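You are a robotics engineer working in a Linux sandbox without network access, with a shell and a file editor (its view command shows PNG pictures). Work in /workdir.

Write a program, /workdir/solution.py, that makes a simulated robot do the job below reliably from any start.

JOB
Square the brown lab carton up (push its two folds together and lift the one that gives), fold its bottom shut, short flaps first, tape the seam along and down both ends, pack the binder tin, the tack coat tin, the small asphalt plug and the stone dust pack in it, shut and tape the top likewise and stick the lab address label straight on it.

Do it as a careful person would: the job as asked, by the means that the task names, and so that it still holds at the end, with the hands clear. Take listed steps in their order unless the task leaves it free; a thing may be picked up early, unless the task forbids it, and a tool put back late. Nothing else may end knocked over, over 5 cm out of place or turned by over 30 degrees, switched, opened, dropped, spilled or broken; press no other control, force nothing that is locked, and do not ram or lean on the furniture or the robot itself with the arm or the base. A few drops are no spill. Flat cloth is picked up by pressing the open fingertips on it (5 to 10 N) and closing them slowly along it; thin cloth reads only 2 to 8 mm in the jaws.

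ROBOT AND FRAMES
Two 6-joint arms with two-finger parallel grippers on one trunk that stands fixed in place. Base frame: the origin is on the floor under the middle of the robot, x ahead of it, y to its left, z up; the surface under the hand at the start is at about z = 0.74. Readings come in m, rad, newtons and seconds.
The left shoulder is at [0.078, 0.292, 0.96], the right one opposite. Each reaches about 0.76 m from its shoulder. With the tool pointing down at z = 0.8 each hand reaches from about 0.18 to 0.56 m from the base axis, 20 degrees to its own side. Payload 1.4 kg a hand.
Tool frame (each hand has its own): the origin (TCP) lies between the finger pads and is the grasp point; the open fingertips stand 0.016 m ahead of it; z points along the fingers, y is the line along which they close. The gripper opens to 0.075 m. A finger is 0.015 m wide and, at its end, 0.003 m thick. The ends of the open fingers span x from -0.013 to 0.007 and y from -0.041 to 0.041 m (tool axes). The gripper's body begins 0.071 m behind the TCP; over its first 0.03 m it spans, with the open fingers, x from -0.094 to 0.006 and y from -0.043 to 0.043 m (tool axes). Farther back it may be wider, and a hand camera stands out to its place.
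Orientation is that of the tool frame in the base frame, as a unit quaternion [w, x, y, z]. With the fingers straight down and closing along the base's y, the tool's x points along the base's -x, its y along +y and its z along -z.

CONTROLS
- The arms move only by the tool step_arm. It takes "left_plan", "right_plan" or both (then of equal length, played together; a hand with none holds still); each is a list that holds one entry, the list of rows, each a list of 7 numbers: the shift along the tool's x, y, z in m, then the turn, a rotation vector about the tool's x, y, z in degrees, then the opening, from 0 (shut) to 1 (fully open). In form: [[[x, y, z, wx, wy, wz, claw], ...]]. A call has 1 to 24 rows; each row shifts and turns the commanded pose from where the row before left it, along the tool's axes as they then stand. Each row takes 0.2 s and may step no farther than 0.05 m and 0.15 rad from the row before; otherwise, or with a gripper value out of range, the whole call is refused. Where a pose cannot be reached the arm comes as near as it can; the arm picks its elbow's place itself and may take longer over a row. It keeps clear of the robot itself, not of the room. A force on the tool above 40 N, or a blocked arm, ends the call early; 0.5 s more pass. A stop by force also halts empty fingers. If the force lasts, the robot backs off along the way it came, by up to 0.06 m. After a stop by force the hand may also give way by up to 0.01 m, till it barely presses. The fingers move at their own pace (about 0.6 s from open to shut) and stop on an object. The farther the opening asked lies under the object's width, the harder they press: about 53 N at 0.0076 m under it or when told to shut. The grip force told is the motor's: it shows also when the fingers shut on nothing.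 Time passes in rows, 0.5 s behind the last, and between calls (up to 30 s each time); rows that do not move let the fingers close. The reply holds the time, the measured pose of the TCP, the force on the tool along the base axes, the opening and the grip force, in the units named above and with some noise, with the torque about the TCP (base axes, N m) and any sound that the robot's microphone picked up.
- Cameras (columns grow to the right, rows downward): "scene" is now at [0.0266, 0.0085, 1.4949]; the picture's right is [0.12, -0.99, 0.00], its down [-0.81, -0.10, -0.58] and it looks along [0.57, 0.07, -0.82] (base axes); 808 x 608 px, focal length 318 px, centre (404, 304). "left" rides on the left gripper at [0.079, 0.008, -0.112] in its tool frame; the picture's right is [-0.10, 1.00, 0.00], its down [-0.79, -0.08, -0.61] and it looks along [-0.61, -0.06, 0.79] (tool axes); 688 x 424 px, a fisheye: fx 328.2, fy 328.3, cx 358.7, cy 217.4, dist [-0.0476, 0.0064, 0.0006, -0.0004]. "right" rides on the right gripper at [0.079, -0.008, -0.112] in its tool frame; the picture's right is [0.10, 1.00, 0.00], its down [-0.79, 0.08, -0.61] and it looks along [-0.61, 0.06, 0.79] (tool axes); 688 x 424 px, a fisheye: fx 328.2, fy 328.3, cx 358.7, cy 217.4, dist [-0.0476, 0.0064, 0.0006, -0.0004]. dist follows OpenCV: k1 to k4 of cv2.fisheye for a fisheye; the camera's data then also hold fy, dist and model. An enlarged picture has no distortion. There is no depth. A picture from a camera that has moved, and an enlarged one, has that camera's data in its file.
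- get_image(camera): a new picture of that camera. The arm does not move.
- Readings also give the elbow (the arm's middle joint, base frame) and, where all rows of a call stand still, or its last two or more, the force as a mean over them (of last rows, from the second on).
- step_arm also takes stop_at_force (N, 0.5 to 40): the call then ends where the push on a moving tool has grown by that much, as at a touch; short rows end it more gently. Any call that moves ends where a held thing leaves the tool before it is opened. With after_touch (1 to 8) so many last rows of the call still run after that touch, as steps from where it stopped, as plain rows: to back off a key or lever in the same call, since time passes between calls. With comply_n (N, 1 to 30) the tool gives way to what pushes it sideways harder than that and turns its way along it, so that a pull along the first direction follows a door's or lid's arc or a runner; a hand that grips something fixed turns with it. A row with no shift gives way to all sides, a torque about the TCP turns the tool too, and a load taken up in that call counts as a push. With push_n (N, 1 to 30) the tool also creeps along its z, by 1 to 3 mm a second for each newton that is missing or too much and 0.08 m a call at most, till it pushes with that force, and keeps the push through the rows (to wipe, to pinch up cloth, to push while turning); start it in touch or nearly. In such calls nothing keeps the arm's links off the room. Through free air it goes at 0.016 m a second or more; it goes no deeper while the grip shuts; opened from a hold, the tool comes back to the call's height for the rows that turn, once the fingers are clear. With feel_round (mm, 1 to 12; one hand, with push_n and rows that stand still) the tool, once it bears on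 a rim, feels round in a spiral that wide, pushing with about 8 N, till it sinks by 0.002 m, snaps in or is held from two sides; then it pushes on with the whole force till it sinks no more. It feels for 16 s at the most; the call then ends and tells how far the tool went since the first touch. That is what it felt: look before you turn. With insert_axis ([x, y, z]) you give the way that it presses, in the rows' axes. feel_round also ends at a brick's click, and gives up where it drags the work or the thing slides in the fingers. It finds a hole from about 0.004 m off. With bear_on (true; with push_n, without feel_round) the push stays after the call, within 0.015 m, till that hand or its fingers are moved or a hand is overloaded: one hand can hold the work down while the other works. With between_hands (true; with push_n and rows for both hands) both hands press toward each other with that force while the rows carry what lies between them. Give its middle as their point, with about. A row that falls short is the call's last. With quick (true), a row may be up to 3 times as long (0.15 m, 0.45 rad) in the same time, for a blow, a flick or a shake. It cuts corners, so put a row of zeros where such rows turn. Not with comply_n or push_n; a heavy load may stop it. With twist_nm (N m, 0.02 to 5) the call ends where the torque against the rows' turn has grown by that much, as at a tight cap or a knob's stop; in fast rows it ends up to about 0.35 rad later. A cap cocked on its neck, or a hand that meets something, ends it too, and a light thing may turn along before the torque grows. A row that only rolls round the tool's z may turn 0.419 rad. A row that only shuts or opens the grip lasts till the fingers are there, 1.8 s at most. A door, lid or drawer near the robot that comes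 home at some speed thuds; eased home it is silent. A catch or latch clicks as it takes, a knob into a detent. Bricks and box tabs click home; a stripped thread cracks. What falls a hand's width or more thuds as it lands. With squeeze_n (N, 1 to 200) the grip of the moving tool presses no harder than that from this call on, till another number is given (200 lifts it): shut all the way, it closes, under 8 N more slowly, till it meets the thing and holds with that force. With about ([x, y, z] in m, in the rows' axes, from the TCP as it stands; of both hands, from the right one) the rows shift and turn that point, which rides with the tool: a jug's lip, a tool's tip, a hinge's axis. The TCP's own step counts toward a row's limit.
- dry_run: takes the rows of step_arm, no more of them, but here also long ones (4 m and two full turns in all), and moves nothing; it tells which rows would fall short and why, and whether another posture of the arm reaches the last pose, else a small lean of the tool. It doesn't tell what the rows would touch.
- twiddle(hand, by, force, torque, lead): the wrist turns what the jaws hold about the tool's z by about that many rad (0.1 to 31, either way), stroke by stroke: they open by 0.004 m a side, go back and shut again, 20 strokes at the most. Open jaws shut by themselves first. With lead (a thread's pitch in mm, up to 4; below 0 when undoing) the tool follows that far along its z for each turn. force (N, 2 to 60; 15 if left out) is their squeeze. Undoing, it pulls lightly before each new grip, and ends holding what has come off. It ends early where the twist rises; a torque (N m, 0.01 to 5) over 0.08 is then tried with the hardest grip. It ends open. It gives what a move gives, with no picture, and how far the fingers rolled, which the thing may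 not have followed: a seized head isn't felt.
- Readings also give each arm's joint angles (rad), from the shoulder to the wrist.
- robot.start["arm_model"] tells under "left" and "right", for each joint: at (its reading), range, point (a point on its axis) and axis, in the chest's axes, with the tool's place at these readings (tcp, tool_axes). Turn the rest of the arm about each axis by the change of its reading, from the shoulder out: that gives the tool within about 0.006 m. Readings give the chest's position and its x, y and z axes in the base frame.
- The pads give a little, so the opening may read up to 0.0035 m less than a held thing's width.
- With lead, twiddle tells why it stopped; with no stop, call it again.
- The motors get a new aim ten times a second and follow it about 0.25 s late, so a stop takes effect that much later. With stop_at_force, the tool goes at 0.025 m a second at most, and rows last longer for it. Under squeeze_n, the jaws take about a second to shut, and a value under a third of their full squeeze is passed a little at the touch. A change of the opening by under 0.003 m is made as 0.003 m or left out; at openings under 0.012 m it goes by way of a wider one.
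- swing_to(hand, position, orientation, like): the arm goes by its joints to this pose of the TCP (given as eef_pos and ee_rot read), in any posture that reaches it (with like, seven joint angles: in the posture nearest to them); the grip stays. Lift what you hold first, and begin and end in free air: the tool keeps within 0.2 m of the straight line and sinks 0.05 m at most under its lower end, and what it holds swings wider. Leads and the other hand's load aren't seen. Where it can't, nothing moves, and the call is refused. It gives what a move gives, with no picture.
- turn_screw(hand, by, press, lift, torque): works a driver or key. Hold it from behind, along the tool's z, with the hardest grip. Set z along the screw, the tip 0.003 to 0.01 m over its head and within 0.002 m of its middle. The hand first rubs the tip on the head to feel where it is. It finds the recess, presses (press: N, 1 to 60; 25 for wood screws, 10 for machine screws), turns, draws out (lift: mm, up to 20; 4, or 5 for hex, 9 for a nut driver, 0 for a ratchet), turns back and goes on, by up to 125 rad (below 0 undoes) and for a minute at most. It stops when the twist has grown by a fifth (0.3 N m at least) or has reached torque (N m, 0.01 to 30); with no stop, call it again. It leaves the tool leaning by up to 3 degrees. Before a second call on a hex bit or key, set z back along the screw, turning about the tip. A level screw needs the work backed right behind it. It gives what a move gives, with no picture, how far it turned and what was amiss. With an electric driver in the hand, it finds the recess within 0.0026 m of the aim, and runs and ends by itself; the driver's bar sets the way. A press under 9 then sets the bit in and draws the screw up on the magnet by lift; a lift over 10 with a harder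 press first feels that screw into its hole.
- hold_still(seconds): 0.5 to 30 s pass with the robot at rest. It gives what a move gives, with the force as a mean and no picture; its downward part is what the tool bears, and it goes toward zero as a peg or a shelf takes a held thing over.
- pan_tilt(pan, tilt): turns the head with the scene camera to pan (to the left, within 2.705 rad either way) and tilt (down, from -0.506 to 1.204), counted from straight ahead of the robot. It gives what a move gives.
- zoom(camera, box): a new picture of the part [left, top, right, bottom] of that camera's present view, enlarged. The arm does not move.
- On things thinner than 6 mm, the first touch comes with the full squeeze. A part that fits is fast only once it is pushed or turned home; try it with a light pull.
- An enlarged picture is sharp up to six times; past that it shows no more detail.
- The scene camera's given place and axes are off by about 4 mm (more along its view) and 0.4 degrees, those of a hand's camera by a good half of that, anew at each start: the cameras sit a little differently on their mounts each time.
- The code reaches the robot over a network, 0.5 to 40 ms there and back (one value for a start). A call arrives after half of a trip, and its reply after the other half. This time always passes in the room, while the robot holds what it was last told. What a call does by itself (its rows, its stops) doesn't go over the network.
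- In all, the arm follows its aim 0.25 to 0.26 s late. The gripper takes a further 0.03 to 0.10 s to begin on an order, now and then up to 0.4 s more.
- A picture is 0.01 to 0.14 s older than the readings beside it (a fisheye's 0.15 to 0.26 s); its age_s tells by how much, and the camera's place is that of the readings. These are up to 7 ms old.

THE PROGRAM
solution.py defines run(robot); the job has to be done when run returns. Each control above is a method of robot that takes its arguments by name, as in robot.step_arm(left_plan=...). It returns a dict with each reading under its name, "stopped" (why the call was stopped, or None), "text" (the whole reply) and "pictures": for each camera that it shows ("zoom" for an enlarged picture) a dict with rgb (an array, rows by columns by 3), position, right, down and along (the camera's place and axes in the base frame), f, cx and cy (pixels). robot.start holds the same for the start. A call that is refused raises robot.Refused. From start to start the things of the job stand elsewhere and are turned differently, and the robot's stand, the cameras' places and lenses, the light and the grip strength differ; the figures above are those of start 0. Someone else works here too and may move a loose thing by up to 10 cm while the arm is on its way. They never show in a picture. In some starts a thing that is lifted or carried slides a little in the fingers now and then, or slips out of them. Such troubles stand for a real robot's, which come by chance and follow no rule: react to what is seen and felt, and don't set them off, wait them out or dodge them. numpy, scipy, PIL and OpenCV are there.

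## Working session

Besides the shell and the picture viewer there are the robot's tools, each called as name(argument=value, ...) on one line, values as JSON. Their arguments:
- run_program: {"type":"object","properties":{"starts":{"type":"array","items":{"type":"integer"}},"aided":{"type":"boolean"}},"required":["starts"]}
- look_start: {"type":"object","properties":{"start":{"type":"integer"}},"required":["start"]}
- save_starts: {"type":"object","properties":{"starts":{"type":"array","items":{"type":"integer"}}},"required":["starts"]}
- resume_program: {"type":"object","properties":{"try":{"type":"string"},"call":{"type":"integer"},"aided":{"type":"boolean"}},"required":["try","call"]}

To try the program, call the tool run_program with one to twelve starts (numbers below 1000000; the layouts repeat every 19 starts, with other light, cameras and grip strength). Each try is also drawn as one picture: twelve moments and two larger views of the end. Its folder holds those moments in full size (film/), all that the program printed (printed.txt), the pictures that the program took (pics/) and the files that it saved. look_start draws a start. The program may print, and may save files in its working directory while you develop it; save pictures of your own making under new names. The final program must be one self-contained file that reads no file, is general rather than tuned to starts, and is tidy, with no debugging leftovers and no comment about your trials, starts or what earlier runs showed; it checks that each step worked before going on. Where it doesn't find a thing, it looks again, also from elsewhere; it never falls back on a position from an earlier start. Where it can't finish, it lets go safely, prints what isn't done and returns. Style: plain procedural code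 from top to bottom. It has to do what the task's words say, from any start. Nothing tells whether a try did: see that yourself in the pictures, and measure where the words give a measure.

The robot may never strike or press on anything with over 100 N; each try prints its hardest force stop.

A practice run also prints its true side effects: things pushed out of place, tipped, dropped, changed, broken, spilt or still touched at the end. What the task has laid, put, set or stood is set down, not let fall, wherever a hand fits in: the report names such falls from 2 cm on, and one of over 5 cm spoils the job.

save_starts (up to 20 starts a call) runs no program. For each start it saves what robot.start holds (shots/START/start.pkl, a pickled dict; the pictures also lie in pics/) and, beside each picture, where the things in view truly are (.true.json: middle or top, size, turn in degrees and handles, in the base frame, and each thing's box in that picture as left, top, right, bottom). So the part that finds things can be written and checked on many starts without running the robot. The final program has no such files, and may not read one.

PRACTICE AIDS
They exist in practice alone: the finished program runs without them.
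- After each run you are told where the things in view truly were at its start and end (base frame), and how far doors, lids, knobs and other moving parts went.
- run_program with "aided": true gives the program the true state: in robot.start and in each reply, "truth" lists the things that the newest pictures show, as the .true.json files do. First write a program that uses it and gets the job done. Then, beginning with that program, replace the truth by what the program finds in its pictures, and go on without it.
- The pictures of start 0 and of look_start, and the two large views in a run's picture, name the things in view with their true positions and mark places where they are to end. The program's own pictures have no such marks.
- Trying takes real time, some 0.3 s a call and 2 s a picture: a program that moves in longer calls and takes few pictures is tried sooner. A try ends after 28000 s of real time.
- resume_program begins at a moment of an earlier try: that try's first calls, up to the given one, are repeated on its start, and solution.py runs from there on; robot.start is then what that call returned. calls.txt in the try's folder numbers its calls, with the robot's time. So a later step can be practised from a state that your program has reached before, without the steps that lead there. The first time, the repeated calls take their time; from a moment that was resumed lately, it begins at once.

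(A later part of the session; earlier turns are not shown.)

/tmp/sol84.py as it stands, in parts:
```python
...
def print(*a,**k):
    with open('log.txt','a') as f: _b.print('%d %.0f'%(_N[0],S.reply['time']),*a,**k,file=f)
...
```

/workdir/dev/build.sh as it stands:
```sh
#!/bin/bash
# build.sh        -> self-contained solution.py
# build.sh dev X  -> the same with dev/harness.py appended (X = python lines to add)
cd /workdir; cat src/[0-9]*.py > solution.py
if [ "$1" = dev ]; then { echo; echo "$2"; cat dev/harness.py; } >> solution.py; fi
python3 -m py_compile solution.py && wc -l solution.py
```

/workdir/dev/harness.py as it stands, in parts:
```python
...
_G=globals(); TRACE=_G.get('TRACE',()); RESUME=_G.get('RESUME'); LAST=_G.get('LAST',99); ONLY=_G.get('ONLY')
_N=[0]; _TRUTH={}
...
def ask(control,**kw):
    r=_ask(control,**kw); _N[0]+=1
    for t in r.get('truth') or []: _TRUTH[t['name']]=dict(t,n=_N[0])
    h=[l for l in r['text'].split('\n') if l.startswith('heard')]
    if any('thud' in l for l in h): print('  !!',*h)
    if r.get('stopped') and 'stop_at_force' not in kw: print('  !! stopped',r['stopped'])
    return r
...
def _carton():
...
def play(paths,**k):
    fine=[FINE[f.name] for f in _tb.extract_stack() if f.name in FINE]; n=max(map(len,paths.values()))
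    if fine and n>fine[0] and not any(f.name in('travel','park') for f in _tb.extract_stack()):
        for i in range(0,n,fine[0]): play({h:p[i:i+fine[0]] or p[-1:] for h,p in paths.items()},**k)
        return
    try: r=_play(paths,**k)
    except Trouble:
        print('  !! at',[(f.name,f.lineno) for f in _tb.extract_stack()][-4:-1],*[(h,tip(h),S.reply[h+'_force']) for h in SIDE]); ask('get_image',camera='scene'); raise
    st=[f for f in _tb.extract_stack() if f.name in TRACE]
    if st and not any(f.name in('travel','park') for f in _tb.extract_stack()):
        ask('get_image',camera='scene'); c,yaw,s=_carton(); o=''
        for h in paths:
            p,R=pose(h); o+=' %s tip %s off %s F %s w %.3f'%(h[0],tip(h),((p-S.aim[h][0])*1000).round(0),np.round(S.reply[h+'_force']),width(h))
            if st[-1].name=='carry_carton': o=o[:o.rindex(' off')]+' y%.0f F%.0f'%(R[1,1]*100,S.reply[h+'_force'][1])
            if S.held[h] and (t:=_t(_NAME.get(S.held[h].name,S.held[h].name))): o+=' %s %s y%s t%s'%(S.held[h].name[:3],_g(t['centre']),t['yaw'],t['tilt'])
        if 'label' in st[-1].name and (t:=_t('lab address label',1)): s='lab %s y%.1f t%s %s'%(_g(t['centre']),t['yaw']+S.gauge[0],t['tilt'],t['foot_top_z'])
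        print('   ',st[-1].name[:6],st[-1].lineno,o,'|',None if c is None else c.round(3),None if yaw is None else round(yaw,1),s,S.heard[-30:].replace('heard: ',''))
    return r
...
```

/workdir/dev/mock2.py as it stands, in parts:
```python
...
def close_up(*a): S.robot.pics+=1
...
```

```bash
cd /workdir && ls runs | grep -E '^08[5-7]'; grep -n "== step 12" runs/086_start145/log.txt; awk '/== step 12/,/== step 14/' runs/086_start145/log.txt | cut -c1-260; echo; awk '/== step 19/,0' runs/086_start148/log.txt | cut -c1-260
```

```text
085_start11
085_start15
086_start135
086_start136
086_start137
086_start140
086_start141
086_start143
086_start145
086_start146
086_start148
086_start149
086_start150
086_start151
087_start137
63:218 380 == step 12 tape its bottom cpu 24
218 380 == step 12 tape its bottom cpu 24
221 385   seen scene gun err [1.3 5.7] 0.0 share 0.98 vis 0.49
223 385   carton on flaps [ 0.387 -0.122] -88.7 fold 90.0 share 0.92 err [1.8 0.2] -0.7 wall 88 bot -,89,-,53 top -,0,-,-
223 385   choose put the carton (0.41 -0.15 -90) 80
223 385   choose carry the carton [(0.41 -0.15 -90) [0 0]] 19
231 404   seen scene tack coat tin None share 0.91 vis 0.38
232 404   carton on flaps [ 0.413 -0.147] -92.5 fold 90.0 share 0.92 err [5.3 2.5] -3.6 wall 89 bot -,88,-,53 top -,-,-,-
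232 404   choose put the carton (0.41 -0.15 -90) 80
235 410   seen right gun err [-2.5  3.4] 0.0 share 0.53 vis 0.36
242 417   regauge [0.   0.   3.93] 0.98
243 419   choose hold the long flaps [[ 0.416 -0.067  0.943] z[-0.03 -0.64 -0.77]] 206
249 431   carton on flaps [ 0.411 -0.145] -89.9 fold 90.0 share 0.96 err [2.2 5.4] -1.0 wall 89 bot 90,90,90,89 top 1,-,-,0
249 431   choose tape the left wall [98 0 -0.012 -20] 29
249 431   choose tape the seam 0.02 105
251 436   regauge [0.002 0.    3.42 ] 0.97
277 516   regauge [0.002 0.    6.15 ] 0.97
287 534   carton on flaps [ 0.428 -0.138] -96.0 fold 90.0 share 0.93 err [ 2.7 -0.6] 0.9 wall 90 bot -,87,-,53 top -,0,-,-
294 547 == step 13 turn it over cpu 29
296 547   seen scene gun err [-0.5  9. ] -6.0 share 0.98 vis 0.54
297 547   carton on flaps [ 0.428 -0.138] -95.7 fold 90.0 share 0.93 err [ 3.2 -0.6] 1.2 wall 90 bot -,87,-,53 top -,0,-,-
297 547   choose carry the carton [(0.39 -0.12 -90) [0 0]] 14
307 575   carton lying [ 0.387 -0.12 ] -88.8 fold 90.0 share 0.96 err [2.2 0.5] 1.0 wall 90 bot 89,87,45,52 top 1,0,-,1
307 575   choose carry the carton [(0.39 -0.12 -90) [-0.022 0.03]] 11
316 602   carton lying [ 0.394 -0.124] -90.6 fold 90.0 share 0.98 err [-10.7  -2.5] -1.1 wall 91 bot 88,88,52,60 top 1,0,-,1
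316 602   choose carry the carton [(0.37 -0.08 -90) [-0.0 0.03]] 20
325 628   carton on flaps [ 0.382 -0.08 ] -87.2 fold 90.0 share 0.96 err [15.8 -1. ] 3.0 wall 90 bot 88,87,52,- top 2,1,1,-
325 628   choose carry the carton [(0.39 -0.12 -90) [0 0]] 14
331 650 turn_carton: the carton does not stand
335 657   carton lying [ 0.39  -0.124] -89.7 fold 90.0 share 0.92 err [52.3 -1.5] 0.5 wall 90 bot 88,87,52,51 top 1,1,1,-
335 657   choose carry the carton [(0.39 -0.12 -90) [-0.022 0.03]] 11
344 684   carton upright [ 0.386 -0.121] -89.1 fold 90.0 share 0.94 err [-45.7  -1.5] 0.4 wall 90 bot 88,87,51,51 top 1,1,1,1
344 684 == step 14 pack the binder tin cpu 36

739 1266 == step 19 tape its top cpu 63
742 1271   seen scene gun err [2.4 3.4] 1.1 share 0.62 vis 1.00
744 1271   carton upright [ 0.382 -0.12 ] -89.3 fold 90.0 share 0.93 err [ 3.2 -1.1] -0.2 wall 89 bot -,-,-,- top -,88,53,-
744 1271   choose put the carton (0.41 -0.15 -90) 122
744 1271   choose carry the carton [(0.41 -0.15 -90) [0 0.025]] 19
752 1290   carton upright [ 0.408 -0.143] -90.9 fold 90.0 share 0.93 err [ 3.4 -1.2] -0.4 wall 89 bot -,90,-,90 top 95,88,53,53
752 1290   choose put the carton (0.41 -0.15 -90) 122
755 1294   seen right gun err [ -5.2 -14.3] -0.1 share 0.72 vis 0.53
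761 1301   regauge [0.002 0.    2.7  ] 0.97
762 1303   choose hold the long flaps [[ 0.409 -0.074  0.86 ] z[-0.01 -0.57 -0.82]] 354
768 1315   carton upright [ 0.409 -0.142] -90.9 fold 90.0 share 0.96 err [ 4.4 -0.1] -0.4 wall 89 bot -,90,-,90 top 95,90,90,90
768 1315   choose tape the left wall [78 -0.02 -0.012 -20] 24
768 1315   choose tape the seam 0.02 90
770 1321   regauge [0.005 0.    1.08 ] 0.93
795 1399   regauge [ 0.007  0.    12.27 ] 0.97
805 1416   carton upright [ 0.389 -0.167] -94.9 fold 90.0 share 0.93 err [ 3.4 -2.1] 0.1 wall 89 bot -,90,-,- top -,88,53,54
812 1431 == step 20 stick the label on it cpu 67
814 1431   seen scene gun err [3.9 4. ] 1.2 share 0.62 vis 1.00
815 1431   seen scene label err [ 0.6 -1.3] -0.2 share 0.85 vis 1.00
815 1431   choose pinch the label [60 1 0] 61
818 1434   seen left label err [ 0.6 -3.6] -0.2 share 0.78 vis 0.98
820 1436     take_l 2039  l tip [0.399 0.454 0.83 ] off [-3.  3.  3.] F [-1.  1.  1.] w 0.075 | [ 0.386 -0.165  0.792] -95.1 lab [0.427 0.447 0.815] y-106.1 t0 [0.814, 0.816] ripsnap, rip
822 1437     take_l 2040  l tip [0.402 0.452 0.828] off [-2.  3.  3.] F [1. 2. 2.] w 0.075 | [ 0.386 -0.165  0.792] -95.1 lab [0.427 0.447 0.815] y-106.1 t0 [0.814, 0.816] ripsnap, rip
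824 1440     take_l 2042  l tip [0.417 0.445 0.834] off [-4.  2. -4.] F [-2.  0. -1.] w 0.075 | [ 0.386 -0.165  0.792] -95.1 lab [0.428 0.447 0.824] y-106.1 t0 [0.815, 0.832] ripsnap, rip
826 1442     take_l 2045  l tip [0.416 0.445 0.836] off [-2.  1. -2.] F [ 5.  4. -1.] w 0.060 | [ 0.386 -0.165  0.792] -95.1 lab [0.43  0.446 0.827] y-106.1 t0 [0.815, 0.838] ripsnap, rip
828 1443     take_l 2045  l tip [0.412 0.448 0.836] off [-1.  2. -1.] F [ 5.  3. -1.] w 0.045 | [ 0.386 -0.165  0.792] -95.1 lab [0.431 0.446 0.831] y-106.1 t17 [0.815, 0.848] ripsnap, rip
830 1444     take_l 2045  l tip [0.409 0.447 0.834] off [-2.  1. -2.] F [4. 1. 1.] w 0.033 | [ 0.386 -0.165  0.792] -95.1 lab [0.431 0.446 0.832] y-106.1 t19 [0.815, 0.85] ripsnap, rip
832 1445     take_l 2045  l tip [0.405 0.449 0.834] off [-2.  1. -1.] F [-3. -5. -0.] w 0.015 | [ 0.386 -0.165  0.792] -95.1 lab [0.432 0.446 0.835] y-106.1 t23 [0.815, 0.855] ripsnap, rip
834 1446     take_l 2045  l tip [0.405 0.45  0.834] off [1. 2. 1.] F [-0. -2. -0.] w 0.000 | [ 0.386 -0.165  0.792] -95.1 lab [0.435 0.444 0.837] y-106.1 t17 [0.815, 0.859] ripsnap, rip
836 1448     take_l 2046  l tip [0.405 0.45  0.834] off [1. 2. 0.] F [0. 1. 0.] w 0.000 | [ 0.386 -0.165  0.792] -95.1 lab [0.435 0.444 0.837] y-106.1 t17 [0.815, 0.859] ripsnap, rip
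838 1451     take_l 2047  l tip [0.402 0.448 0.911] off [-2.  0. -3.] F [-1. -2. -3.] w 0.000 | [ 0.386 -0.165  0.792] -95.1 lab [0.409 0.449 0.885] y-106.1 t66 [0.833, 0.936] ripsnap, rip
840 1453   seen scene label None share 0.50 vis 0.00
841 1453   carton upright [ 0.389 -0.167] -94.5 fold 90.0 share 0.93 err [ 2.9 -2.1] 0.6 wall 89 bot -,90,-,- top -,88,53,54
845 1461     lay_la 2071  l tip [ 0.344 -0.166  0.944] off [-2.  0.  4.] F [ 7. -5.  3.] w 0.000 lab [ 0.339 -0.19   0.928] y176.0 t37 | [ 0.386 -0.165  0.792] -95.3 lab [ 0.339 -0.19   0.928] y175.9 t37 [0.893, 0.964] ripsnap, rip
847 1462     lay_la 2072  l tip [ 0.345 -0.165  0.94 ] off [-3.  1.  4.] F [-2.  4. -0.] w 0.000 lab [ 0.339 -0.191  0.927] y176.0 t35 | [ 0.386 -0.165  0.792] -95.3 lab [ 0.339 -0.191  0.927] y175.9 t35 [0.893, 0.96] ripsnap, rip
849 1467     lay_la 2074  l tip [ 0.353 -0.13   0.882] off [ 3. -6. 24.] F [ 0. -0.  6.] w 0.000 | [ 0.386 -0.165  0.792] -95.3 lab [ 0.346 -0.159  0.885] y174.9 t5 [0.872, 0.899] ripsnap, rip
852 1474     lay_la 2076  r tip [ 0.347 -0.179  0.851] off [27. 18. 25.] F [ 1.  3. 12.] w 0.000 | [ 0.386 -0.165  0.792] -95.3 lab [ 0.348 -0.154  0.868] y175.9 t41 [0.845, 0.892] ripsnap, rip
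854 1475     lay_la 2077  l tip [ 0.35  -0.129  0.873] off [ 1. -5. 16.] F [-2. -0.  3.] w 0.012 | [ 0.386 -0.165  0.792] -95.3 lab [ 0.349 -0.153  0.864] y177.9 t29 [0.844, 0.884] ripsnap, rip
856 1478     lay_la 2078  l tip [ 0.35  -0.099  0.871] off [-2. -5. 10.] F [ 6. -4.  0.] w 0.012 | [ 0.386 -0.165  0.792] -95.3 lab [ 0.349 -0.149  0.856] y177.9 t12 [0.844, 0.867] ripsnap, rip
858 1480     lay_la 2079  l tip [ 0.35  -0.073  0.908] off [-3.  1. -3.] F [-1. -0. -2.] w 0.012 | [ 0.386 -0.165  0.792] -95.3 lab [ 0.349 -0.148  0.849] y177.9 t9 [0.844, 0.854] ripsnap, rip
861 1490     lay_la 2082  r tip [ 0.348 -0.129  0.85 ] off [19. 10. 23.] F [-3. -2. 11.] w 0.000 | [ 0.387 -0.16   0.792] -96.2 lab [ 0.351 -0.142  0.845] y176.9 t0 [0.844, 0.846] ripsnap, rip
863 1495     lay_la 2082  r tip [ 0.346 -0.193  0.851] off [22. 19. 20.] F [ 1.  1. 10.] w 0.000 | [ 0.387 -0.162  0.792] -95.7 lab [ 0.351 -0.145  0.845] y177.9 t0 [0.844, 0.846] ripsnap, rip
865 1497     lay_la 2083  r tip [ 0.34  -0.201  0.894] off [-3.  2. -3.] F [-1.  0. -1.] w 0.000 | [ 0.387 -0.162  0.792] -95.7 lab [ 0.34  -0.144  0.874] y178.9 t37 [0.849, 0.899] ripsnap, rip
867 1502   see_carton failed namespace(numbers=array([  0.39 ,  -0.165, -95.   ,  90.   ]), score=9208.354160130024, share=0.7162600789133402, visible=0.9952783881071479) (array([ 0.387, -0.162,  0.792]), np.float64(-95.73034608237717), 'wall 89 bot -,90,-,90 
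867 1502 stick_label: the carton is not seen as it should be
868 1502   see_carton failed namespace(numbers=array([  0.39 ,  -0.164, -95.3  ,  90.   ]), score=9196.361543774605, share=0.7169260165064538, visible=0.9911160985645485) (array([ 0.387, -0.162,  0.792]), np.float64(-95.73034608237717), 'wall 89 bot -,90,-,90 
868 1502 stick_label: the carton is not seen as it should be
869 1502   see_carton failed namespace(numbers=array([  0.39 ,  -0.165, -95.   ,  90.   ]), score=9198.27764338255, share=0.7159017379443843, visible=0.9958393716983778) (array([ 0.387, -0.163,  0.792]), np.float64(-96.08702780184319), 'wall 89 bot -,90,-,- to
869 1502 stick_label: the carton is not seen as it should be
870 1502   see_carton failed namespace(numbers=array([  0.39 ,  -0.165, -95.   ,  90.   ]), score=9178.317460536957, share=0.7145368954358599, visible=1.0) (array([ 0.387, -0.163,  0.792]), np.float64(-96.08702780184319), 'wall 89 bot -,-,-,- top -,88,54,53')
870 1502 stick_label: the carton is not seen as it should be
871 1502   see_carton failed namespace(numbers=array([  0.39 ,  -0.164, -95.3  ,  90.   ]), score=9208.115505158901, share=0.7171725354990307, visible=0.9912563706924767) (array([ 0.387, -0.163,  0.792]), np.float64(-96.08702780184319), 'wall 89 bot -,-,-,- to
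871 1502 stick_label: the carton is not seen as it should be
872 1502   see_carton failed namespace(numbers=array([  0.39 ,  -0.164, -95.3  ,  90.   ]), score=9201.327495992184, share=0.7159936031923048, visible=0.9959321082900827) (array([ 0.387, -0.163,  0.792]), np.float64(-96.08702780184319), 'wall 89 bot -,-,-,- to
872 1502 stick_label: the carton is not seen as it should be
872 1502 FAILED stick the label on it
```

```bash
cd /workdir && cat dev/sheet.py; ls runs/086_start145 runs/086_start145/film; ls runs/086_start145/pics | grep png | tr '\n' ' '; echo; sed -n '245,290p' runs/086_start145/calls.txt | cut -c1-160
```

```text
import sys,glob
from PIL import Image,ImageDraw
def sheet(files,out,cols=2,w=700):
    ims=[Image.open(f).convert('RGB') for f in files]
    ims=[i.resize((w,int(i.height*w/i.width)),Image.LANCZOS) for i in ims]
    rows=[ims[i:i+cols] for i in range(0,len(ims),cols)]
    W=Image.new('RGB',(w*cols,sum(max(i.height for i in r) for r in rows))); y=0;k=0
    for r in rows:
        for j,i in enumerate(r):
            ImageDraw.Draw(i).text((3,3),files[k].split('/')[-1][:-4],fill=(255,255,0)); W.paste(i,(j*w,y)); k+=1
        y+=max(i.height for i in r)
    W.save(out)
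if __name__=='__main__':
    sheet(sys.argv[3:],'/tmp/s.png',int(sys.argv[1]),int(sys.argv[2]))
runs/086_start145:
calib.pkl
calls.txt
ckpt0.pkl
ckpt1.pkl
ckpt10.pkl
ckpt11.pkl
ckpt12.pkl
ckpt13.pkl
ckpt14.pkl
ckpt2.pkl
ckpt3.pkl
ckpt4.pkl
ckpt5.pkl
ckpt6.pkl
ckpt7.pkl
ckpt8.pkl
ckpt9.pkl
film
film.png
log.txt
pics
printed.txt
solution.py
tail_bottom.pkl
tail_bottom_left.png
tail_bottom_right.png

runs/086_start145/film:
00_0s.png
01_66s.png
02_134s.png
03_236s.png
04_385s.png
05_502s.png
06_685s.png
07_799s.png
08_884s.png
09_936s.png
10_1042s.png
11_1097s.png
000_left.png 000_right.png 000_scene.png 006_scene.png 007_zoom.png 008_zoom.png 009_zoom.png 010_zoom.png 011_zoom.png 012_zoom.png 013_zoom.png 014_zoom.png 015_zoom.png 020_left.png 021_right.png 025_left.png 026_right.png 029_left.png 030_right.png 034_left.png 035_right.png 039_left.png 040_right.png 043_left.png 044_right.png 048_left.png 049_right.png 052_left.png 053_right.png 057_left.png 058_right.png 061_left.png 062_right.png 066_scene.png 067_zoom.png 068_zoom.png 069_zoom.png 070_zoom.png 071_zoom.png 072_zoom.png 073_zoom.png 074_scene.png 075_zoom.png 078_right.png 096_scene.png 097_zoom.png 098_scene.png 099_zoom.png 101_zoom.png 113_scene.png 114_zoom.png 115_scene.png 116_zoom.png 117_scene.png 118_zoom.png 121_right.png 140_scene.png 141_zoom.png 142_scene.png 143_zoom.png 144_scene.png 145_zoom.png 146_scene.png 147_zoom.png 149_zoom.png 188_scene.png 189_zoom.png 200_scene.png 201_zoom.png 202_scene.png 203_zoom.png 212_scene.png 213_zoom.png 214_scene.png 215_zoom.png 223_scene.png 224_zoom.png 225_zoom.png 234_zoom.png 244_zoom.png 253_scene.png 254_zoom.png 255_scene.png 256_zoom.png 263_scene.png 264_zoom.png 265_zoom.png 268_right.png 275_right.png 283_zoom.png 285_right.png 314_right.png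 325_zoom.png 328_left.png 331_right.png 333_scene.png 334_zoom.png 335_zoom.png 344_scene.png 345_zoom.png 353_scene.png 354_zoom.png 362_scene.png 363_zoom.png 372_scene.png 373_zoom.png 381_scene.png 382_zoom.png 383_scene.png 384_zoom.png 385_scene.png 386_zoom.png 389_left.png 405_scene.png 406_zoom.png 409_left.png 427_scene.png 428_zoom.png 431_left.png 448_scene.png 449_zoom.png 450_scene.png 451_zoom.png 454_left.png 469_scene.png 470_zoom.png 473_left.png 491_scene.png 492_zoom.png 495_left.png 512_scene.png 513_zoom.png 514_scene.png 515_zoom.png 518_left.png 537_scene.png 538_zoom.png 539_zoom.png 543_right.png 570_scene.png 571_zoom.png 572_scene.png 573_zoom.png 574_zoom.png 578_right.png 606_scene.png 607_zoom.png 608_scene.png 609_zoom.png 610_zoom.png 614_right.png 643_scene.png 644_zoom.png 645_scene.png 646_zoom.png 647_zoom.png 651_right.png 
245 425.7 s step_arm
246 428.0 s step_arm
247 429.5 s step_arm
248 430.6 s step_arm
249 430.6 s zoom
250 436.5 s step_arm
251 436.5 s get_image
252 439.0 s step_arm
253 444.2 s step_arm
254 445.3 s step_arm
255 449.9 s step_arm
256 453.6 s step_arm
257 457.2 s step_arm
258 460.4 s step_arm
259 465.7 s step_arm
260 466.8 s step_arm
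261 472.2 s step_arm
262 472.9 s step_arm
263 476.6 s step_arm
264 477.7 s step_arm
265 480.9 s step_arm
266 484.6 s step_arm
267 486.4 s step_arm
268 489.1 s step_arm
269 491.2 s step_arm
270 493.8 s step_arm
271 496.7 s step_arm
272 502.3 s step_arm
273 504.8 s step_arm
274 510.2 s step_arm
275 512.5 s step_arm
276 515.5 s step_arm
277 515.5 s get_image
278 521.3 s step_arm
279 523.2 s step_arm
280 524.3 s step_arm
281 525.0 s step_arm
282 526.4 s step_arm
283 527.3 s step_arm
284 528.8 s step_arm
285 530.3 s step_arm
286 533.9 s step_arm
287 533.9 s zoom
288 537.8 s step_arm
289 538.8 s hold_still
290 538.8 s get_image
```

```bash
cd /workdir && cat src/60_handling.py
```

```text
# ---------------------------------------------------------------- taking and putting down

HOVER = 0.07


def carried(grasp, thing, target):
    """The hand's pose when the thing that it grasps has got to a target."""
    turn = rot(Z, target.yaw - thing.yaw)
    return level(target.at, 0) + turn @ (grasp[0] - level(thing.at, 0)), turn @ grasp[1]


def above(pose, height):
    return moved(pose, height * (Z - pose[1][:, 2]) / 2)


def access(hand, pose, world, opening):
    """The room at a pose and above it."""
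    return (room(hand, stop, world, opening) for stop in (pose, eased(hand, above(pose, HOVER))))


def choose(options, measure, what, enough=0.012, least=0.0):
    option, free = roomiest(options, measure, enough)
    if free < least:
        raise Trouble(f"there is no room to {what}")
    return option


def spot(hand, name):
    """Check with the hand's camera that a thing is still in its place; gives that place more exactly."""
    known = S.things[name]
    wait(0.5)
    seen = refine(name, photo(hand), known)
    if seen:
        turn = (seen.yaw - known.yaw + 90) % 180 - 90
        if apart(note(name, changed(seen, yaw=known.yaw + turn)).at, known.at) < 0.025 and abs(turn) < 20:
            return S.things[name]
    raise Trouble(f"the {name} is no longer where it was")


def fasten(hand, name, grasp, weight, centre):
    """From now on the thing goes with the hand."""
    (p, R), thing = grasp, S.things.pop(name)
    S.held[hand] = SimpleNamespace(name=name, thing=thing, grasp=grasp, width=width(hand), weight=weight,
                                   centre=R.T @ (centre - p), skin=(skin(shape(name, thing)) - p) @ R)


def check_load(hand):
    load = S.held[hand]
    if load and abs(width(hand) - load.width) > 0.006:
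        S.held[hand], S.things[load.name] = None, changed(load.thing, at=pose(hand)[0][:2])
        raise Trouble(f"the {load.name} slipped out of the fingers")


def take(hand, name, grasp, opening, size, weight, squeeze):
    travel({hand: above(grasp, HOVER)}, opening)
    known, seen = S.things[name], spot(hand, name)
    grasp = carried(grasp, known, seen)
    move({hand: [above(grasp, 0.02)]}, 0.012)
    move({hand: [grasp]}, 0.005)
    settle({hand: grasp})
    grip(hand, 0.0, squeeze_n=squeeze)
    wait(0.8)
    if abs(width(hand) - size) > 0.006:
        grip(hand, opening)
        raise Trouble(f"the {name} was not gripped")
    fasten(hand, name, grasp, weight, level(seen.at, grasp[0][2]) + 0.01 * toward(seen.yaw) * (name == "gun"))
    S.held[hand].opening = opening


def lift(hand):
    move({hand: [above(S.held[hand].grasp, 0.04)]}, 0.006)
    check_load(hand)


def lower(hand, goal, opening):
    """Set the load down and let go of it."""
    check_load(hand)
    move({hand: [moved(goal, 0.012 * Z)]})
    settle({hand: moved(goal, 0.012 * Z)}, 0.002)
    shift(hand, -0.015 * Z, 0.004)
    check_load(hand)
    S.held[hand] = None
    play({hand: [S.aim[hand]] * 2})
    grip(hand, opening)


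def put_down(hand, target):
    load = S.held[hand]
    goal = carried(load.grasp, load.thing, target)
    travel({hand: above(goal, 0.04)})
    lower(hand, goal, load.opening)
    S.things[load.name] = target
    move({hand: [above(S.aim[hand], HOVER)]}, 0.015)


def withdraw():
    """Back out of whatever the hands were doing, and put back what they hold."""
    for hand in sorted(SIDE, key=lambda hand: bool(S.held[hand])):
        here, world = pose(hand), obstacles()
        free = room(hand, here, world)
        if free < 0.02 and apart(here[0], PARK[hand][0]) > 0.05:
            ways = (0.08 * Z, -0.08 * here[1][:, 2], 0.05 * (Z + SIDE[hand] * Y), 0.06 * SIDE[hand] * Y)
            out, _ = roomiest([eased(hand, moved(here, way)) for way in ways],
                              lambda end: (room(hand, between(here, end, s / 6), world) - free for s in range(2, 7)), -0.003)
            move({hand: [here, out]})
        if S.held[OTHER[hand]]:
            park(hand)
    for hand, load in S.held.items():
        if load and load.name != "label":
            check_load(hand)
            put_down(hand, load.thing)
    park()


def let_go():
    """At the very end: what a hand still holds is set down where it is, and the arms go clear."""
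    for hand, load in S.held.items():
        if load and load.name != "label":
            with suppress(Trouble):
                move({hand: [(level(S.aim[hand][0], load.grasp[0][2] - 0.005), S.aim[hand][1])]}, 0.005, stop_at_force=15)
            S.held[hand] = None
            grip(hand, OPEN)
            shift(hand, HOVER * Z)
    park()


# ---------------------------------------------------------------- the tape gun's places

GUN_OPENING = 0.05
TAPING_GRIP = np.array([-0.055, -0.018, 0.003])


def moving_grasps(gun):
    """By the handle, with the camera toward its end."""
    return [(level(gun.at, GUN_Z) + rot(Z, gun.yaw) @ [along, -0.018, 0.003], tool(gun.yaw, pitch))
            for pitch, along in product((0, 12, -12), (-0.075, -0.06))]


def taping_grasp(gun):
    """By the handle, with the camera toward the roller."""
    return level(gun.at, GUN_Z) + rot(Z, gun.yaw) @ TAPING_GRIP, tool(gun.yaw - 180)


def regauge_gun():
    """The gun may slide and swivel in the fingers; the hand's camera tells how it now lies in them.
    The first look, while it is still flat on the table, is the zero for the swivel."""
    load, looks, (p, R) = S.held["right"], LOOKS["gun"], pose("right")

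    def grasp(n):
        turn = load.grasp[1] @ rot(Y, n[2])
        return load.grasp[0] + turn @ [n[0], 0, n[1]], turn

    def parts_for(n):
        turn = R @ grasp(n)[1].T
        return placed(looks.parts[1:], p + turn @ (level(load.thing.at, GUN_Z) - grasp(n)[0]), turn @ rot(Z, load.thing.yaw))

    view = aimed(photo("right"), parts_for(np.zeros(3))[0].centre, 0.09, 300)
    fit = match(view, "red", parts_for, np.zeros(3), [0.004, 0, 3])
    if fit.share < 0.85:
        raise Trouble("the gun does not lie right in the fingers")
    load.grasp = grasp(fit.numbers - vars(load).setdefault("zero", fit.numbers[2] * Z))


def take_gun(grasp):
    take("right", "gun", grasp, GUN_OPENING, 0.022, 4.9, 200)


def move_gun(targets, for_taping):
    """Carry the gun to the first of some places that has room."""
    gun, here = S.things["gun"], obstacles()

    def measures(option):
        target, grasp = option
        yield from access("right", grasp, here, GUN_OPENING)
        yield spacing("gun", target) - 0.02 * for_taping
        there = obstacles(gun=target)
        yield from access("right", carried(grasp, gun, target), there, GUN_OPENING)
        if for_taping:
            yield from access("right", taping_grasp(target), there, GUN_OPENING)

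    grasps = sorted(moving_grasps(gun), key=lambda grasp: -min(0.012, *access("right", grasp, here, GUN_OPENING)))
    enough = min(0.012, *access("right", grasps[0], here, GUN_OPENING)) - 0.002
    target, grasp = choose(product(targets, grasps[:3]), measures, "put the gun down", enough)
    take_gun(grasp)
    lift("right")
    if S.gun_home is None:
        S.gun_home = S.held["right"].thing
    put_down("right", target)
    if apart(locate("gun").at, target.at) > 0.025:
        raise Trouble("the gun is not where it was put")


def stage_gun():
    """Out of the carton's way, and turned so that it can be taken for taping."""
    locate("gun")
    front, _, right, _ = S.table
    stages = [SimpleNamespace(at=(base("right") + reach * toward(azimuth))[:2], yaw=azimuth + turn)
              for reach, azimuth, turn in product((0.3, 0.34, 0.38, 0.42), range(-75, 0, 8), (95, 80, 110))]
    hubs = [(stage, stage.at + (rot(Z, stage.yaw) @ GUN_HUB)[:2]) for stage in stages]
    move_gun([stage for stage, (x, y) in sorted(hubs, key=lambda pair: max(pair[1][1], -0.58))
              if x > front + 0.075 and y > right + 0.075], True)


def return_gun():
    """The carton makes way first."""
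    home = stacked(shape("gun", S.gun_home))
    bring_carton(lambda carton: [place for y in (-0.04, 0.02) for place in places(carton, work_places(carton)[0].at[0], y)
                                 if gaps(home, skin(shape("carton", place))).min() > 0.05], 0.03)
    locate("gun")
    move_gun([changed(S.gun_home, at=S.gun_home.at + (dx, dy)) for dx, dy in product((0, 0.02, -0.02), (0, -0.02, 0.02))], False)
```

```bash
cd /workdir && R=runs/086_start145; python3 dev/sheet.py 3 520 $R/pics/275_right.png $R/pics/283_zoom.png $R/pics/285_right.png $R/pics/314_right.png $R/pics/325_zoom.png $R/film/05_502s.png $R/tail_bottom_left.png $R/tail_bottom_right.png; cat $R/printed.txt | head -20; sed -n 1,5p $R/calls.txt
```

```text
FAILED pack the binder tin
1 0.8 s swing_to
2 1.5 s swing_to
3 2.6 s pan_tilt
4 6.8 s step_arm
5 6.8 s get_image
```

View /tmp/s.png

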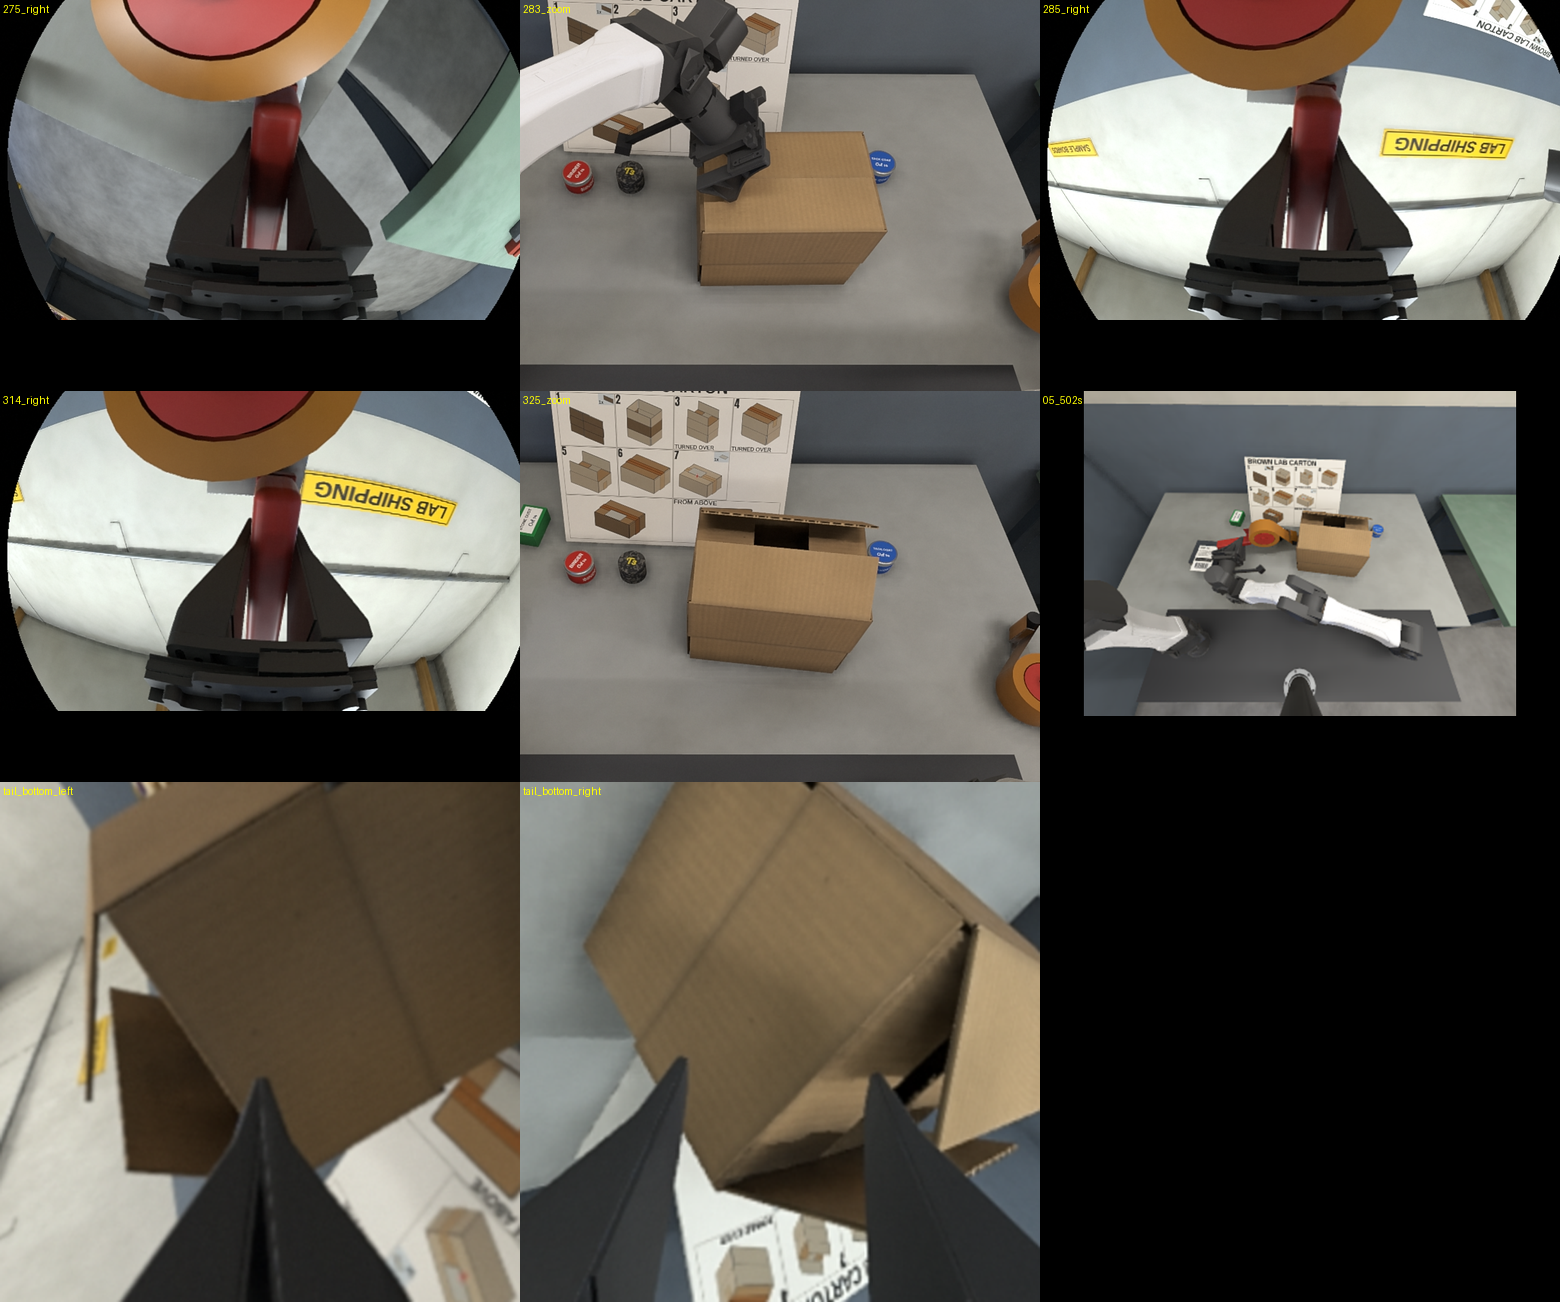

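```bash
cd /workdir && python3 -c "
from PIL import Image
i=Image.open('runs/086_start145/film/05_502s.png'); print(i.size)
i.crop((230,200,560,380)).resize((1320,720),Image.LANCZOS).save('/tmp/a.png')"; cat src/30_pictures.py
```

```text
(640, 400)
# ---------------------------------------------------------------- pictures

def project(picture, points):
    x, y, z = np.moveaxis((points - picture.position) @ picture.R, -1, 0)
    if picture.dist is None:
        scale = 1 / np.maximum(z, 1e-3)
    else:
        radius = np.hypot(x, y) + 1e-12
        angle = np.arctan2(radius, z)
        scale = angle * np.polyval([*picture.dist[::-1], 1], angle ** 2) / radius
    return np.stack([x * scale, y * scale], -1) * picture.f + picture.middle


def rays(picture, pixels):
    """Lines of sight of a picture without distortion."""
    flat = (np.asarray(pixels, float) - picture.middle) / picture.f
    return np.concatenate([flat, np.ones_like(flat[..., :1])], -1) @ picture.R.T


def meet(picture, sight, point, normal):
    """Where lines of sight meet a plane."""
    return picture.position + sight * ((point - picture.position) @ normal / (sight @ normal))[..., None]


def sample(picture, image, points):
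    pixels = project(picture, points).astype(np.float32)
    return cv2.remap(image, pixels[..., 0], pixels[..., 1], cv2.INTER_LINEAR)


def developed(reply, key, camera):
    """A picture of a reply, with the camera's place as the robot tells it."""
    data = reply["pictures"][key]
    R = Rotation.from_matrix(np.column_stack([data["right"], data["down"], data["along"]])).as_matrix()
    picture = SimpleNamespace(camera=camera, rgb=np.asarray(data["rgb"]), f=data["f"], dist=data.get("dist"),
                              middle=np.array([data["cx"], data["cy"]]) - 0.5, told=(np.array(data["position"]), R))
    if camera != "scene":
        p, held = read_pose(S.reply, camera)
        picture.q = inverse(camera, (p, held))
        picture.mount = held.T @ (picture.told[0] - p), held.T @ R
    return corrected(picture, S.error)


def corrected(picture, errors):
    """The picture with its camera where it truly was."""
    error = errors[picture.camera]
    if picture.camera == "scene":
        return changed(picture, position=picture.told[0] + error[:3], R=turned(error[3:]) @ picture.told[1])
    p, R = true_pose(picture.camera, picture.q, error)
    return changed(picture, position=p + R @ (picture.mount[0] + error[9:12]),
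                   R=R @ turned(error[12:]) @ picture.mount[1])


def photo(camera):
    return developed(ask("get_image", camera=camera), camera, camera)


def close_up(point, radius):
    """An enlarged picture of the scene camera round a point."""
    wide = S.overview
    height, width = wide.rgb.shape[:2]
    half = np.clip(radius * wide.f / ((point - wide.position) @ wide.R[:, 2]), height / 12, height / 2 - 1)
    half = np.array([half * width / height, half])
    middle = np.clip(project(wide, point), half, [width, height] - half)
    return developed(ask("zoom", camera="scene", box=[float(a) for a in (*(middle - half), *(middle + half))]),
                     "zoom", "scene")


def aimed(picture, point, radius, size=420):
    """The part of a picture round a point, as seen by a camera without distortion that looks straight at it."""
    along = unit(point - picture.position)
    view = changed(picture, R=axes(unit(cross(picture.R[:, 1], along)), along), dist=None,
                   f=size / 2 * max(np.linalg.norm(point - picture.position) / radius, 0.7),
                   middle=np.full(2, size / 2 - 0.5))
    points = view.position + rays(view, np.moveaxis(np.indices((size, size))[::-1], 0, -1))
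    view.rgb = sample(picture, picture.rgb, points)
    view.grey = table_colour(picture)
    return view


def table_colour(picture):
    """The colour of the bare table in this picture, against which all other colours are judged."""
    grid = np.stack(np.meshgrid(np.arange(0.28, 0.75, 0.005), np.arange(-0.6, 0.6, 0.005), [TABLE]), -1)[:, :, 0]
    pixels = sample(picture, picture.rgb, grid).reshape(-1, 3).astype(float)
    pixels = pixels[(pixels.min(1) > 0.72 * pixels.max(1)) & (pixels.mean(1) > 85) & (pixels.mean(1) < 200)]
    if len(pixels) > 150:
        S.grey[picture.camera] = np.median(pixels, 0)
    return S.grey[picture.camera]


def ramp(values, low, high):
    return np.clip((values - low) / (high - low), 0, 1)


def likeness(rgb, grey, colour):
    """For each pixel, from 0 to 1, how well it fits a named colour."""
    logs = np.log(cv2.GaussianBlur(rgb.astype(np.float32), (0, 0), 1.0) + 4) - np.log(np.float32(grey) + 4)
    red, yellow, light = logs[..., 0] - logs[..., 1], logs[..., 1] - logs[..., 2], logs.mean(-1)
    warm, plain = red + yellow, ramp(np.abs(red) + np.abs(yellow), 0.4, 0.2)
    if colour == "card":
        return ramp(warm, 0.1, 0.4) * ramp(yellow - 0.4 * red, -0.05, 0.05) * ramp(light, -2.2, -1.8)
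    if colour == "bare card":
        return ramp(warm, 0.1, 0.4) * ramp(warm, 0.9, 0.7) * ramp(light, -1.6, -1.2)
    if colour == "gun":
        return ramp(warm, 0.4, 0.8)
    if colour == "red":
        return ramp(red - yellow, 0.15, 0.5)
    if colour == "orange":
        return ramp(yellow, 0.4, 0.55) * ramp(red, 0.25, 0.35)
    if colour == "blue":
        return ramp(-warm, 0.2, 0.6) * ramp(-yellow, 0.05, 0.2)
    if colour == "green":
        return ramp(yellow - red, 0.15, 0.55) * ramp(-red, 0.05, 0.25)
    if colour == "dark":
        return ramp(light, -0.3, -0.6) * ramp(np.abs(warm), 0.7, 0.4)
    if colour == "white":
        return ramp(light, 0.05, 0.25) * plain
    return ramp(light, -0.5, -0.3) * ramp(np.abs(red) + np.abs(yellow), 0.16, 0.1)


def outline(picture, clouds, paints=repeat(1)):
    """The mask of the pixels that convex clouds of points cover; a paint of 0 rubs out what lies behind."""
    mask = np.zeros(picture.rgb.shape[:2], np.uint8)
    for cloud, paint in zip(clouds, paints):
        if picture.dist is None:
            cloud = cloud[(cloud - picture.position) @ picture.R[:, 2] > 0.01]
        if len(cloud) > 2:
            pixels = np.clip(project(picture, cloud), -4000, 4000) * 16
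            cv2.fillConvexPoly(mask, cv2.convexHull(pixels.astype(np.int32)), paint, shift=4)
    return mask


def hidden(picture, names=()):
    """The mask of the pixels that the robot, the named things or the picture's border take up."""
    clouds = [np.array([[x, y, 0.86] for x in np.linspace(-0.1, 0.152, 8) for y in np.linspace(-0.4, 0.4, 9)])]
    for hand in SIDE:
        p, R = pose(hand)
        blocks = hand_blocks(width(hand))
        own = picture.camera == hand
        clouds += [p + block @ R.T for block in (blocks[:3] if own else blocks)]
        if S.held[hand] and S.held[hand].name in names:
            clouds.append(p + S.held[hand].skin @ R.T)
        if not own:
            joints = chain(hand, inverse(hand, (p, R)))[1]
            clouds += [np.vstack([joints[k] + 0.04 * BOX_CORNERS, joints[k + 1] + 0.035 * BOX_CORNERS]) for k in (1, 2, 3)]
    clouds += [corners(a) for name in names if name in S.things for a in shape(name, S.things[name])]
    mask = outline(picture, clouds) | (picture.rgb.max(-1) == 0)
    return cv2.dilate(mask, np.ones((7, 7), np.uint8))


def match(view, colour, parts_for, start, steps, ignore=(), paints=repeat(1)):
    """Fit the outline of a shape to the pixels of a colour. Gives the shape's numbers, a score, the
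    share of its visible outline that has the colour, and the share of it that is visible."""
    seen = 1 - hidden(view, ignore)
    gain = (2 * likeness(view.rgb, view.grey, colour) - 1) * seen

    def mask(numbers):
        return outline(view, [corners(a) for a in parts_for(numbers)], paints)

    def score(numbers):
        return cv2.sumElems(cv2.copyTo(gain, mask(numbers)))[0]

    best, steps = np.array(start, float), np.diag(steps)
    steps = steps[steps.any(1)]
    top = score(best)
    for scale in (1, 0.5, 0.25, 0.12, 0.06, 0.03):
        for _ in range(12):
            before = top
            for step in np.vstack([steps, -steps]) * scale:
                value = score(best + step)
                if value > top:
                    best, top = best + step, value
            if top == before:
                break
    whole, visible = int(mask(best).sum()), int((mask(best) & seen).sum())
    return SimpleNamespace(numbers=best, score=top, share=0.5 + 0.5 * top / max(visible, 1), visible=visible / max(whole, 1))
```

View /tmp/a.png

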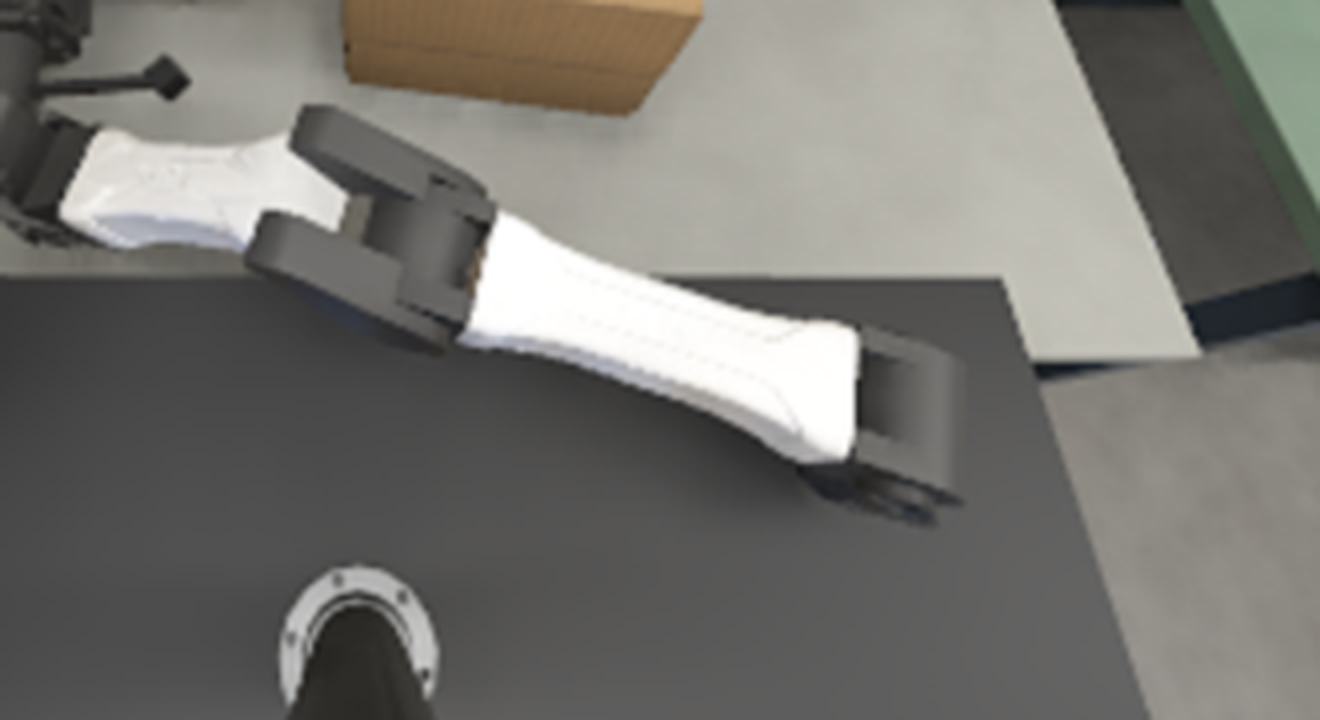

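```bash
cd /workdir && python3 - <<'E'
import re
s=open('dev/harness.py').read()
s=s.replace("        ask('get_image',camera='scene'); c,yaw,s=_carton(); o=''",
"""        if _G.get('ZOOM'): cv2.imwrite('z%04d.png'%_N[0],close_up(np.array(_G['ZOOM'][:3]),_G['ZOOM'][3]).rgb[...,::-1])
        else: ask('get_image',camera='scene')
        c,yaw,s=_carton(); o=''""")
open('dev/harness.py','w').write(s)
E
dev/build.sh dev "RESUME=('086_start145',12); LAST=12; TRACE=('tape_seam',); ZOOM=(0.41,-0.14,0.9,0.2); TAILS=1"
```

```text
2287 solution.py
```

resume_program(try="086_start145", call=218, aided=true)

```text
start 145: the program ran to its end; ended at 553 s after 121 calls; force stops 0; side effects: none; picture: runs/088_start145/film.png
truly, at the start (base frame, m): brown lab carton middle [0.282, 0.156, 0.742], turned -84.0 degrees; binder tin middle [0.532, 0.199, 0.758], turned -29.0 degrees; brown lab carton inside top [0.237, 0.151, 0.828], turned -84.0 degrees; tack coat tin middle [0.542, -0.246, 0.758], turned -83.0 degrees; small asphalt plug middle [0.532, 0.101, 0.759], turned -101.0 degrees; stone dust pack middle [0.634, 0.309, 0.757], turned -11.0 degrees; lab address label middle [0.377, 0.385, 0.815], turned -95.0 degrees; brown lab carton back wall middle [0.3, -0.013, 0.752], turned to 178.0 degrees (shut 90.0, open 0.0); brown lab carton back bottom flap middle [0.206, -0.023, 0.752], turned to 0.0 degrees (shut 90.0, open 0.0); label feeder middle [0.403, 0.382, 0.777], turned -95.0 degrees; brown lab carton left wall middle [0.278, 0.195, 0.749], turned to 2.0 degrees (shut 90.0, open 0.0); brown lab carton back top flap middle [0.393, -0.004, 0.752], turned to 0.0 degrees (shut 90.0, open 0.0); brown lab carton left top flap middle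 [0.367, 0.205, 0.749], turned to 0.0 degrees (shut 90.0, open 0.0); brown lab carton front top flap middle [0.375, 0.165, 0.742], turned to 0.0 degrees (shut 90.0, open 0.0); brown lab carton left bottom flap middle [0.188, 0.186, 0.749], turned to 0.0 degrees (shut 90.0, open 0.0); brown lab carton front bottom flap middle [0.188, 0.146, 0.742], turned to 0.0 degrees (shut 90.0, open 0.0)
truly, at the end (base frame, m): brown lab carton middle [0.317, -0.147, 0.876], turned -89.0 degrees; binder tin middle [0.532, 0.199, 0.758], turned -29.0 degrees; brown lab carton inside top [0.403, -0.146, 0.921], turned -89.0 degrees; tack coat tin middle [0.557, -0.371, 0.758], turned -98.0 degrees; small asphalt plug middle [0.532, 0.101, 0.759], turned -101.0 degrees; stone dust pack middle [0.634, 0.309, 0.757], turned -11.0 degrees; lab address label middle [0.377, 0.385, 0.815], turned -95.0 degrees; red tape gun middle [0.248, -0.591, 0.769], turned 20.0 degrees; brown lab carton right wall middle [0.405, -0.274, 0.876], turned to 88.9 degrees (shut 90.0, open 0.0); label feeder middle [0.403, 0.382, 0.777], turned -95.0 degrees; brown lab carton right bottom flap middle [0.405, -0.231, 0.924], turned to 89.3 degrees (shut 90.0, open 0.0); brown lab carton right top flap middle [0.405, -0.274, 0.787], turned to 0.0 degrees (shut 90.0, open 0.0); brown lab carton front bottom flap middle [0.359, -0.147, 0.935], turned to 78.8 degrees (shut 90.0, open 0.0)
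truly, parts that move: brown lab carton back wall turns from 90 (shut) to 0 (open) degrees: 178 at the start, 45 to 178 on the way, 91.1 at the end; brown lab carton back bottom flap turns from 90 (shut) to 0 (open) degrees: 0 at the start, 0 to 90.3 on the way, 78.6 at the end; brown lab carton left wall turns from 90 (shut) to 0 (open) degrees: 2 at the start, 2 to 135 on the way, 88.9 at the end; brown lab carton back top flap turns from 90 (shut) to 0 (open) degrees: 0 at the start, 0 to 4.1 on the way, 0.3 at the end; brown lab carton left top flap turns from 90 (shut) to 0 (open) degrees: 0 at the start, 0 to 1.8 on the way, 1.1 at the end; brown lab carton front top flap turns from 90 (shut) to 0 (open) degrees: 0 at the start, -2.6 to 1.1 on the way, 1 at the end; brown lab carton left bottom flap turns from 90 (shut) to 0 (open) degrees: 0 at the start, 0 to 150.3 on the way, 90.4 at the end; brown lab carton front bottom flap turns from 90 (shut) to 0 (open) degrees: 0 at the start, -0.3 to 90.3 on the way, 78.8 at the end
```

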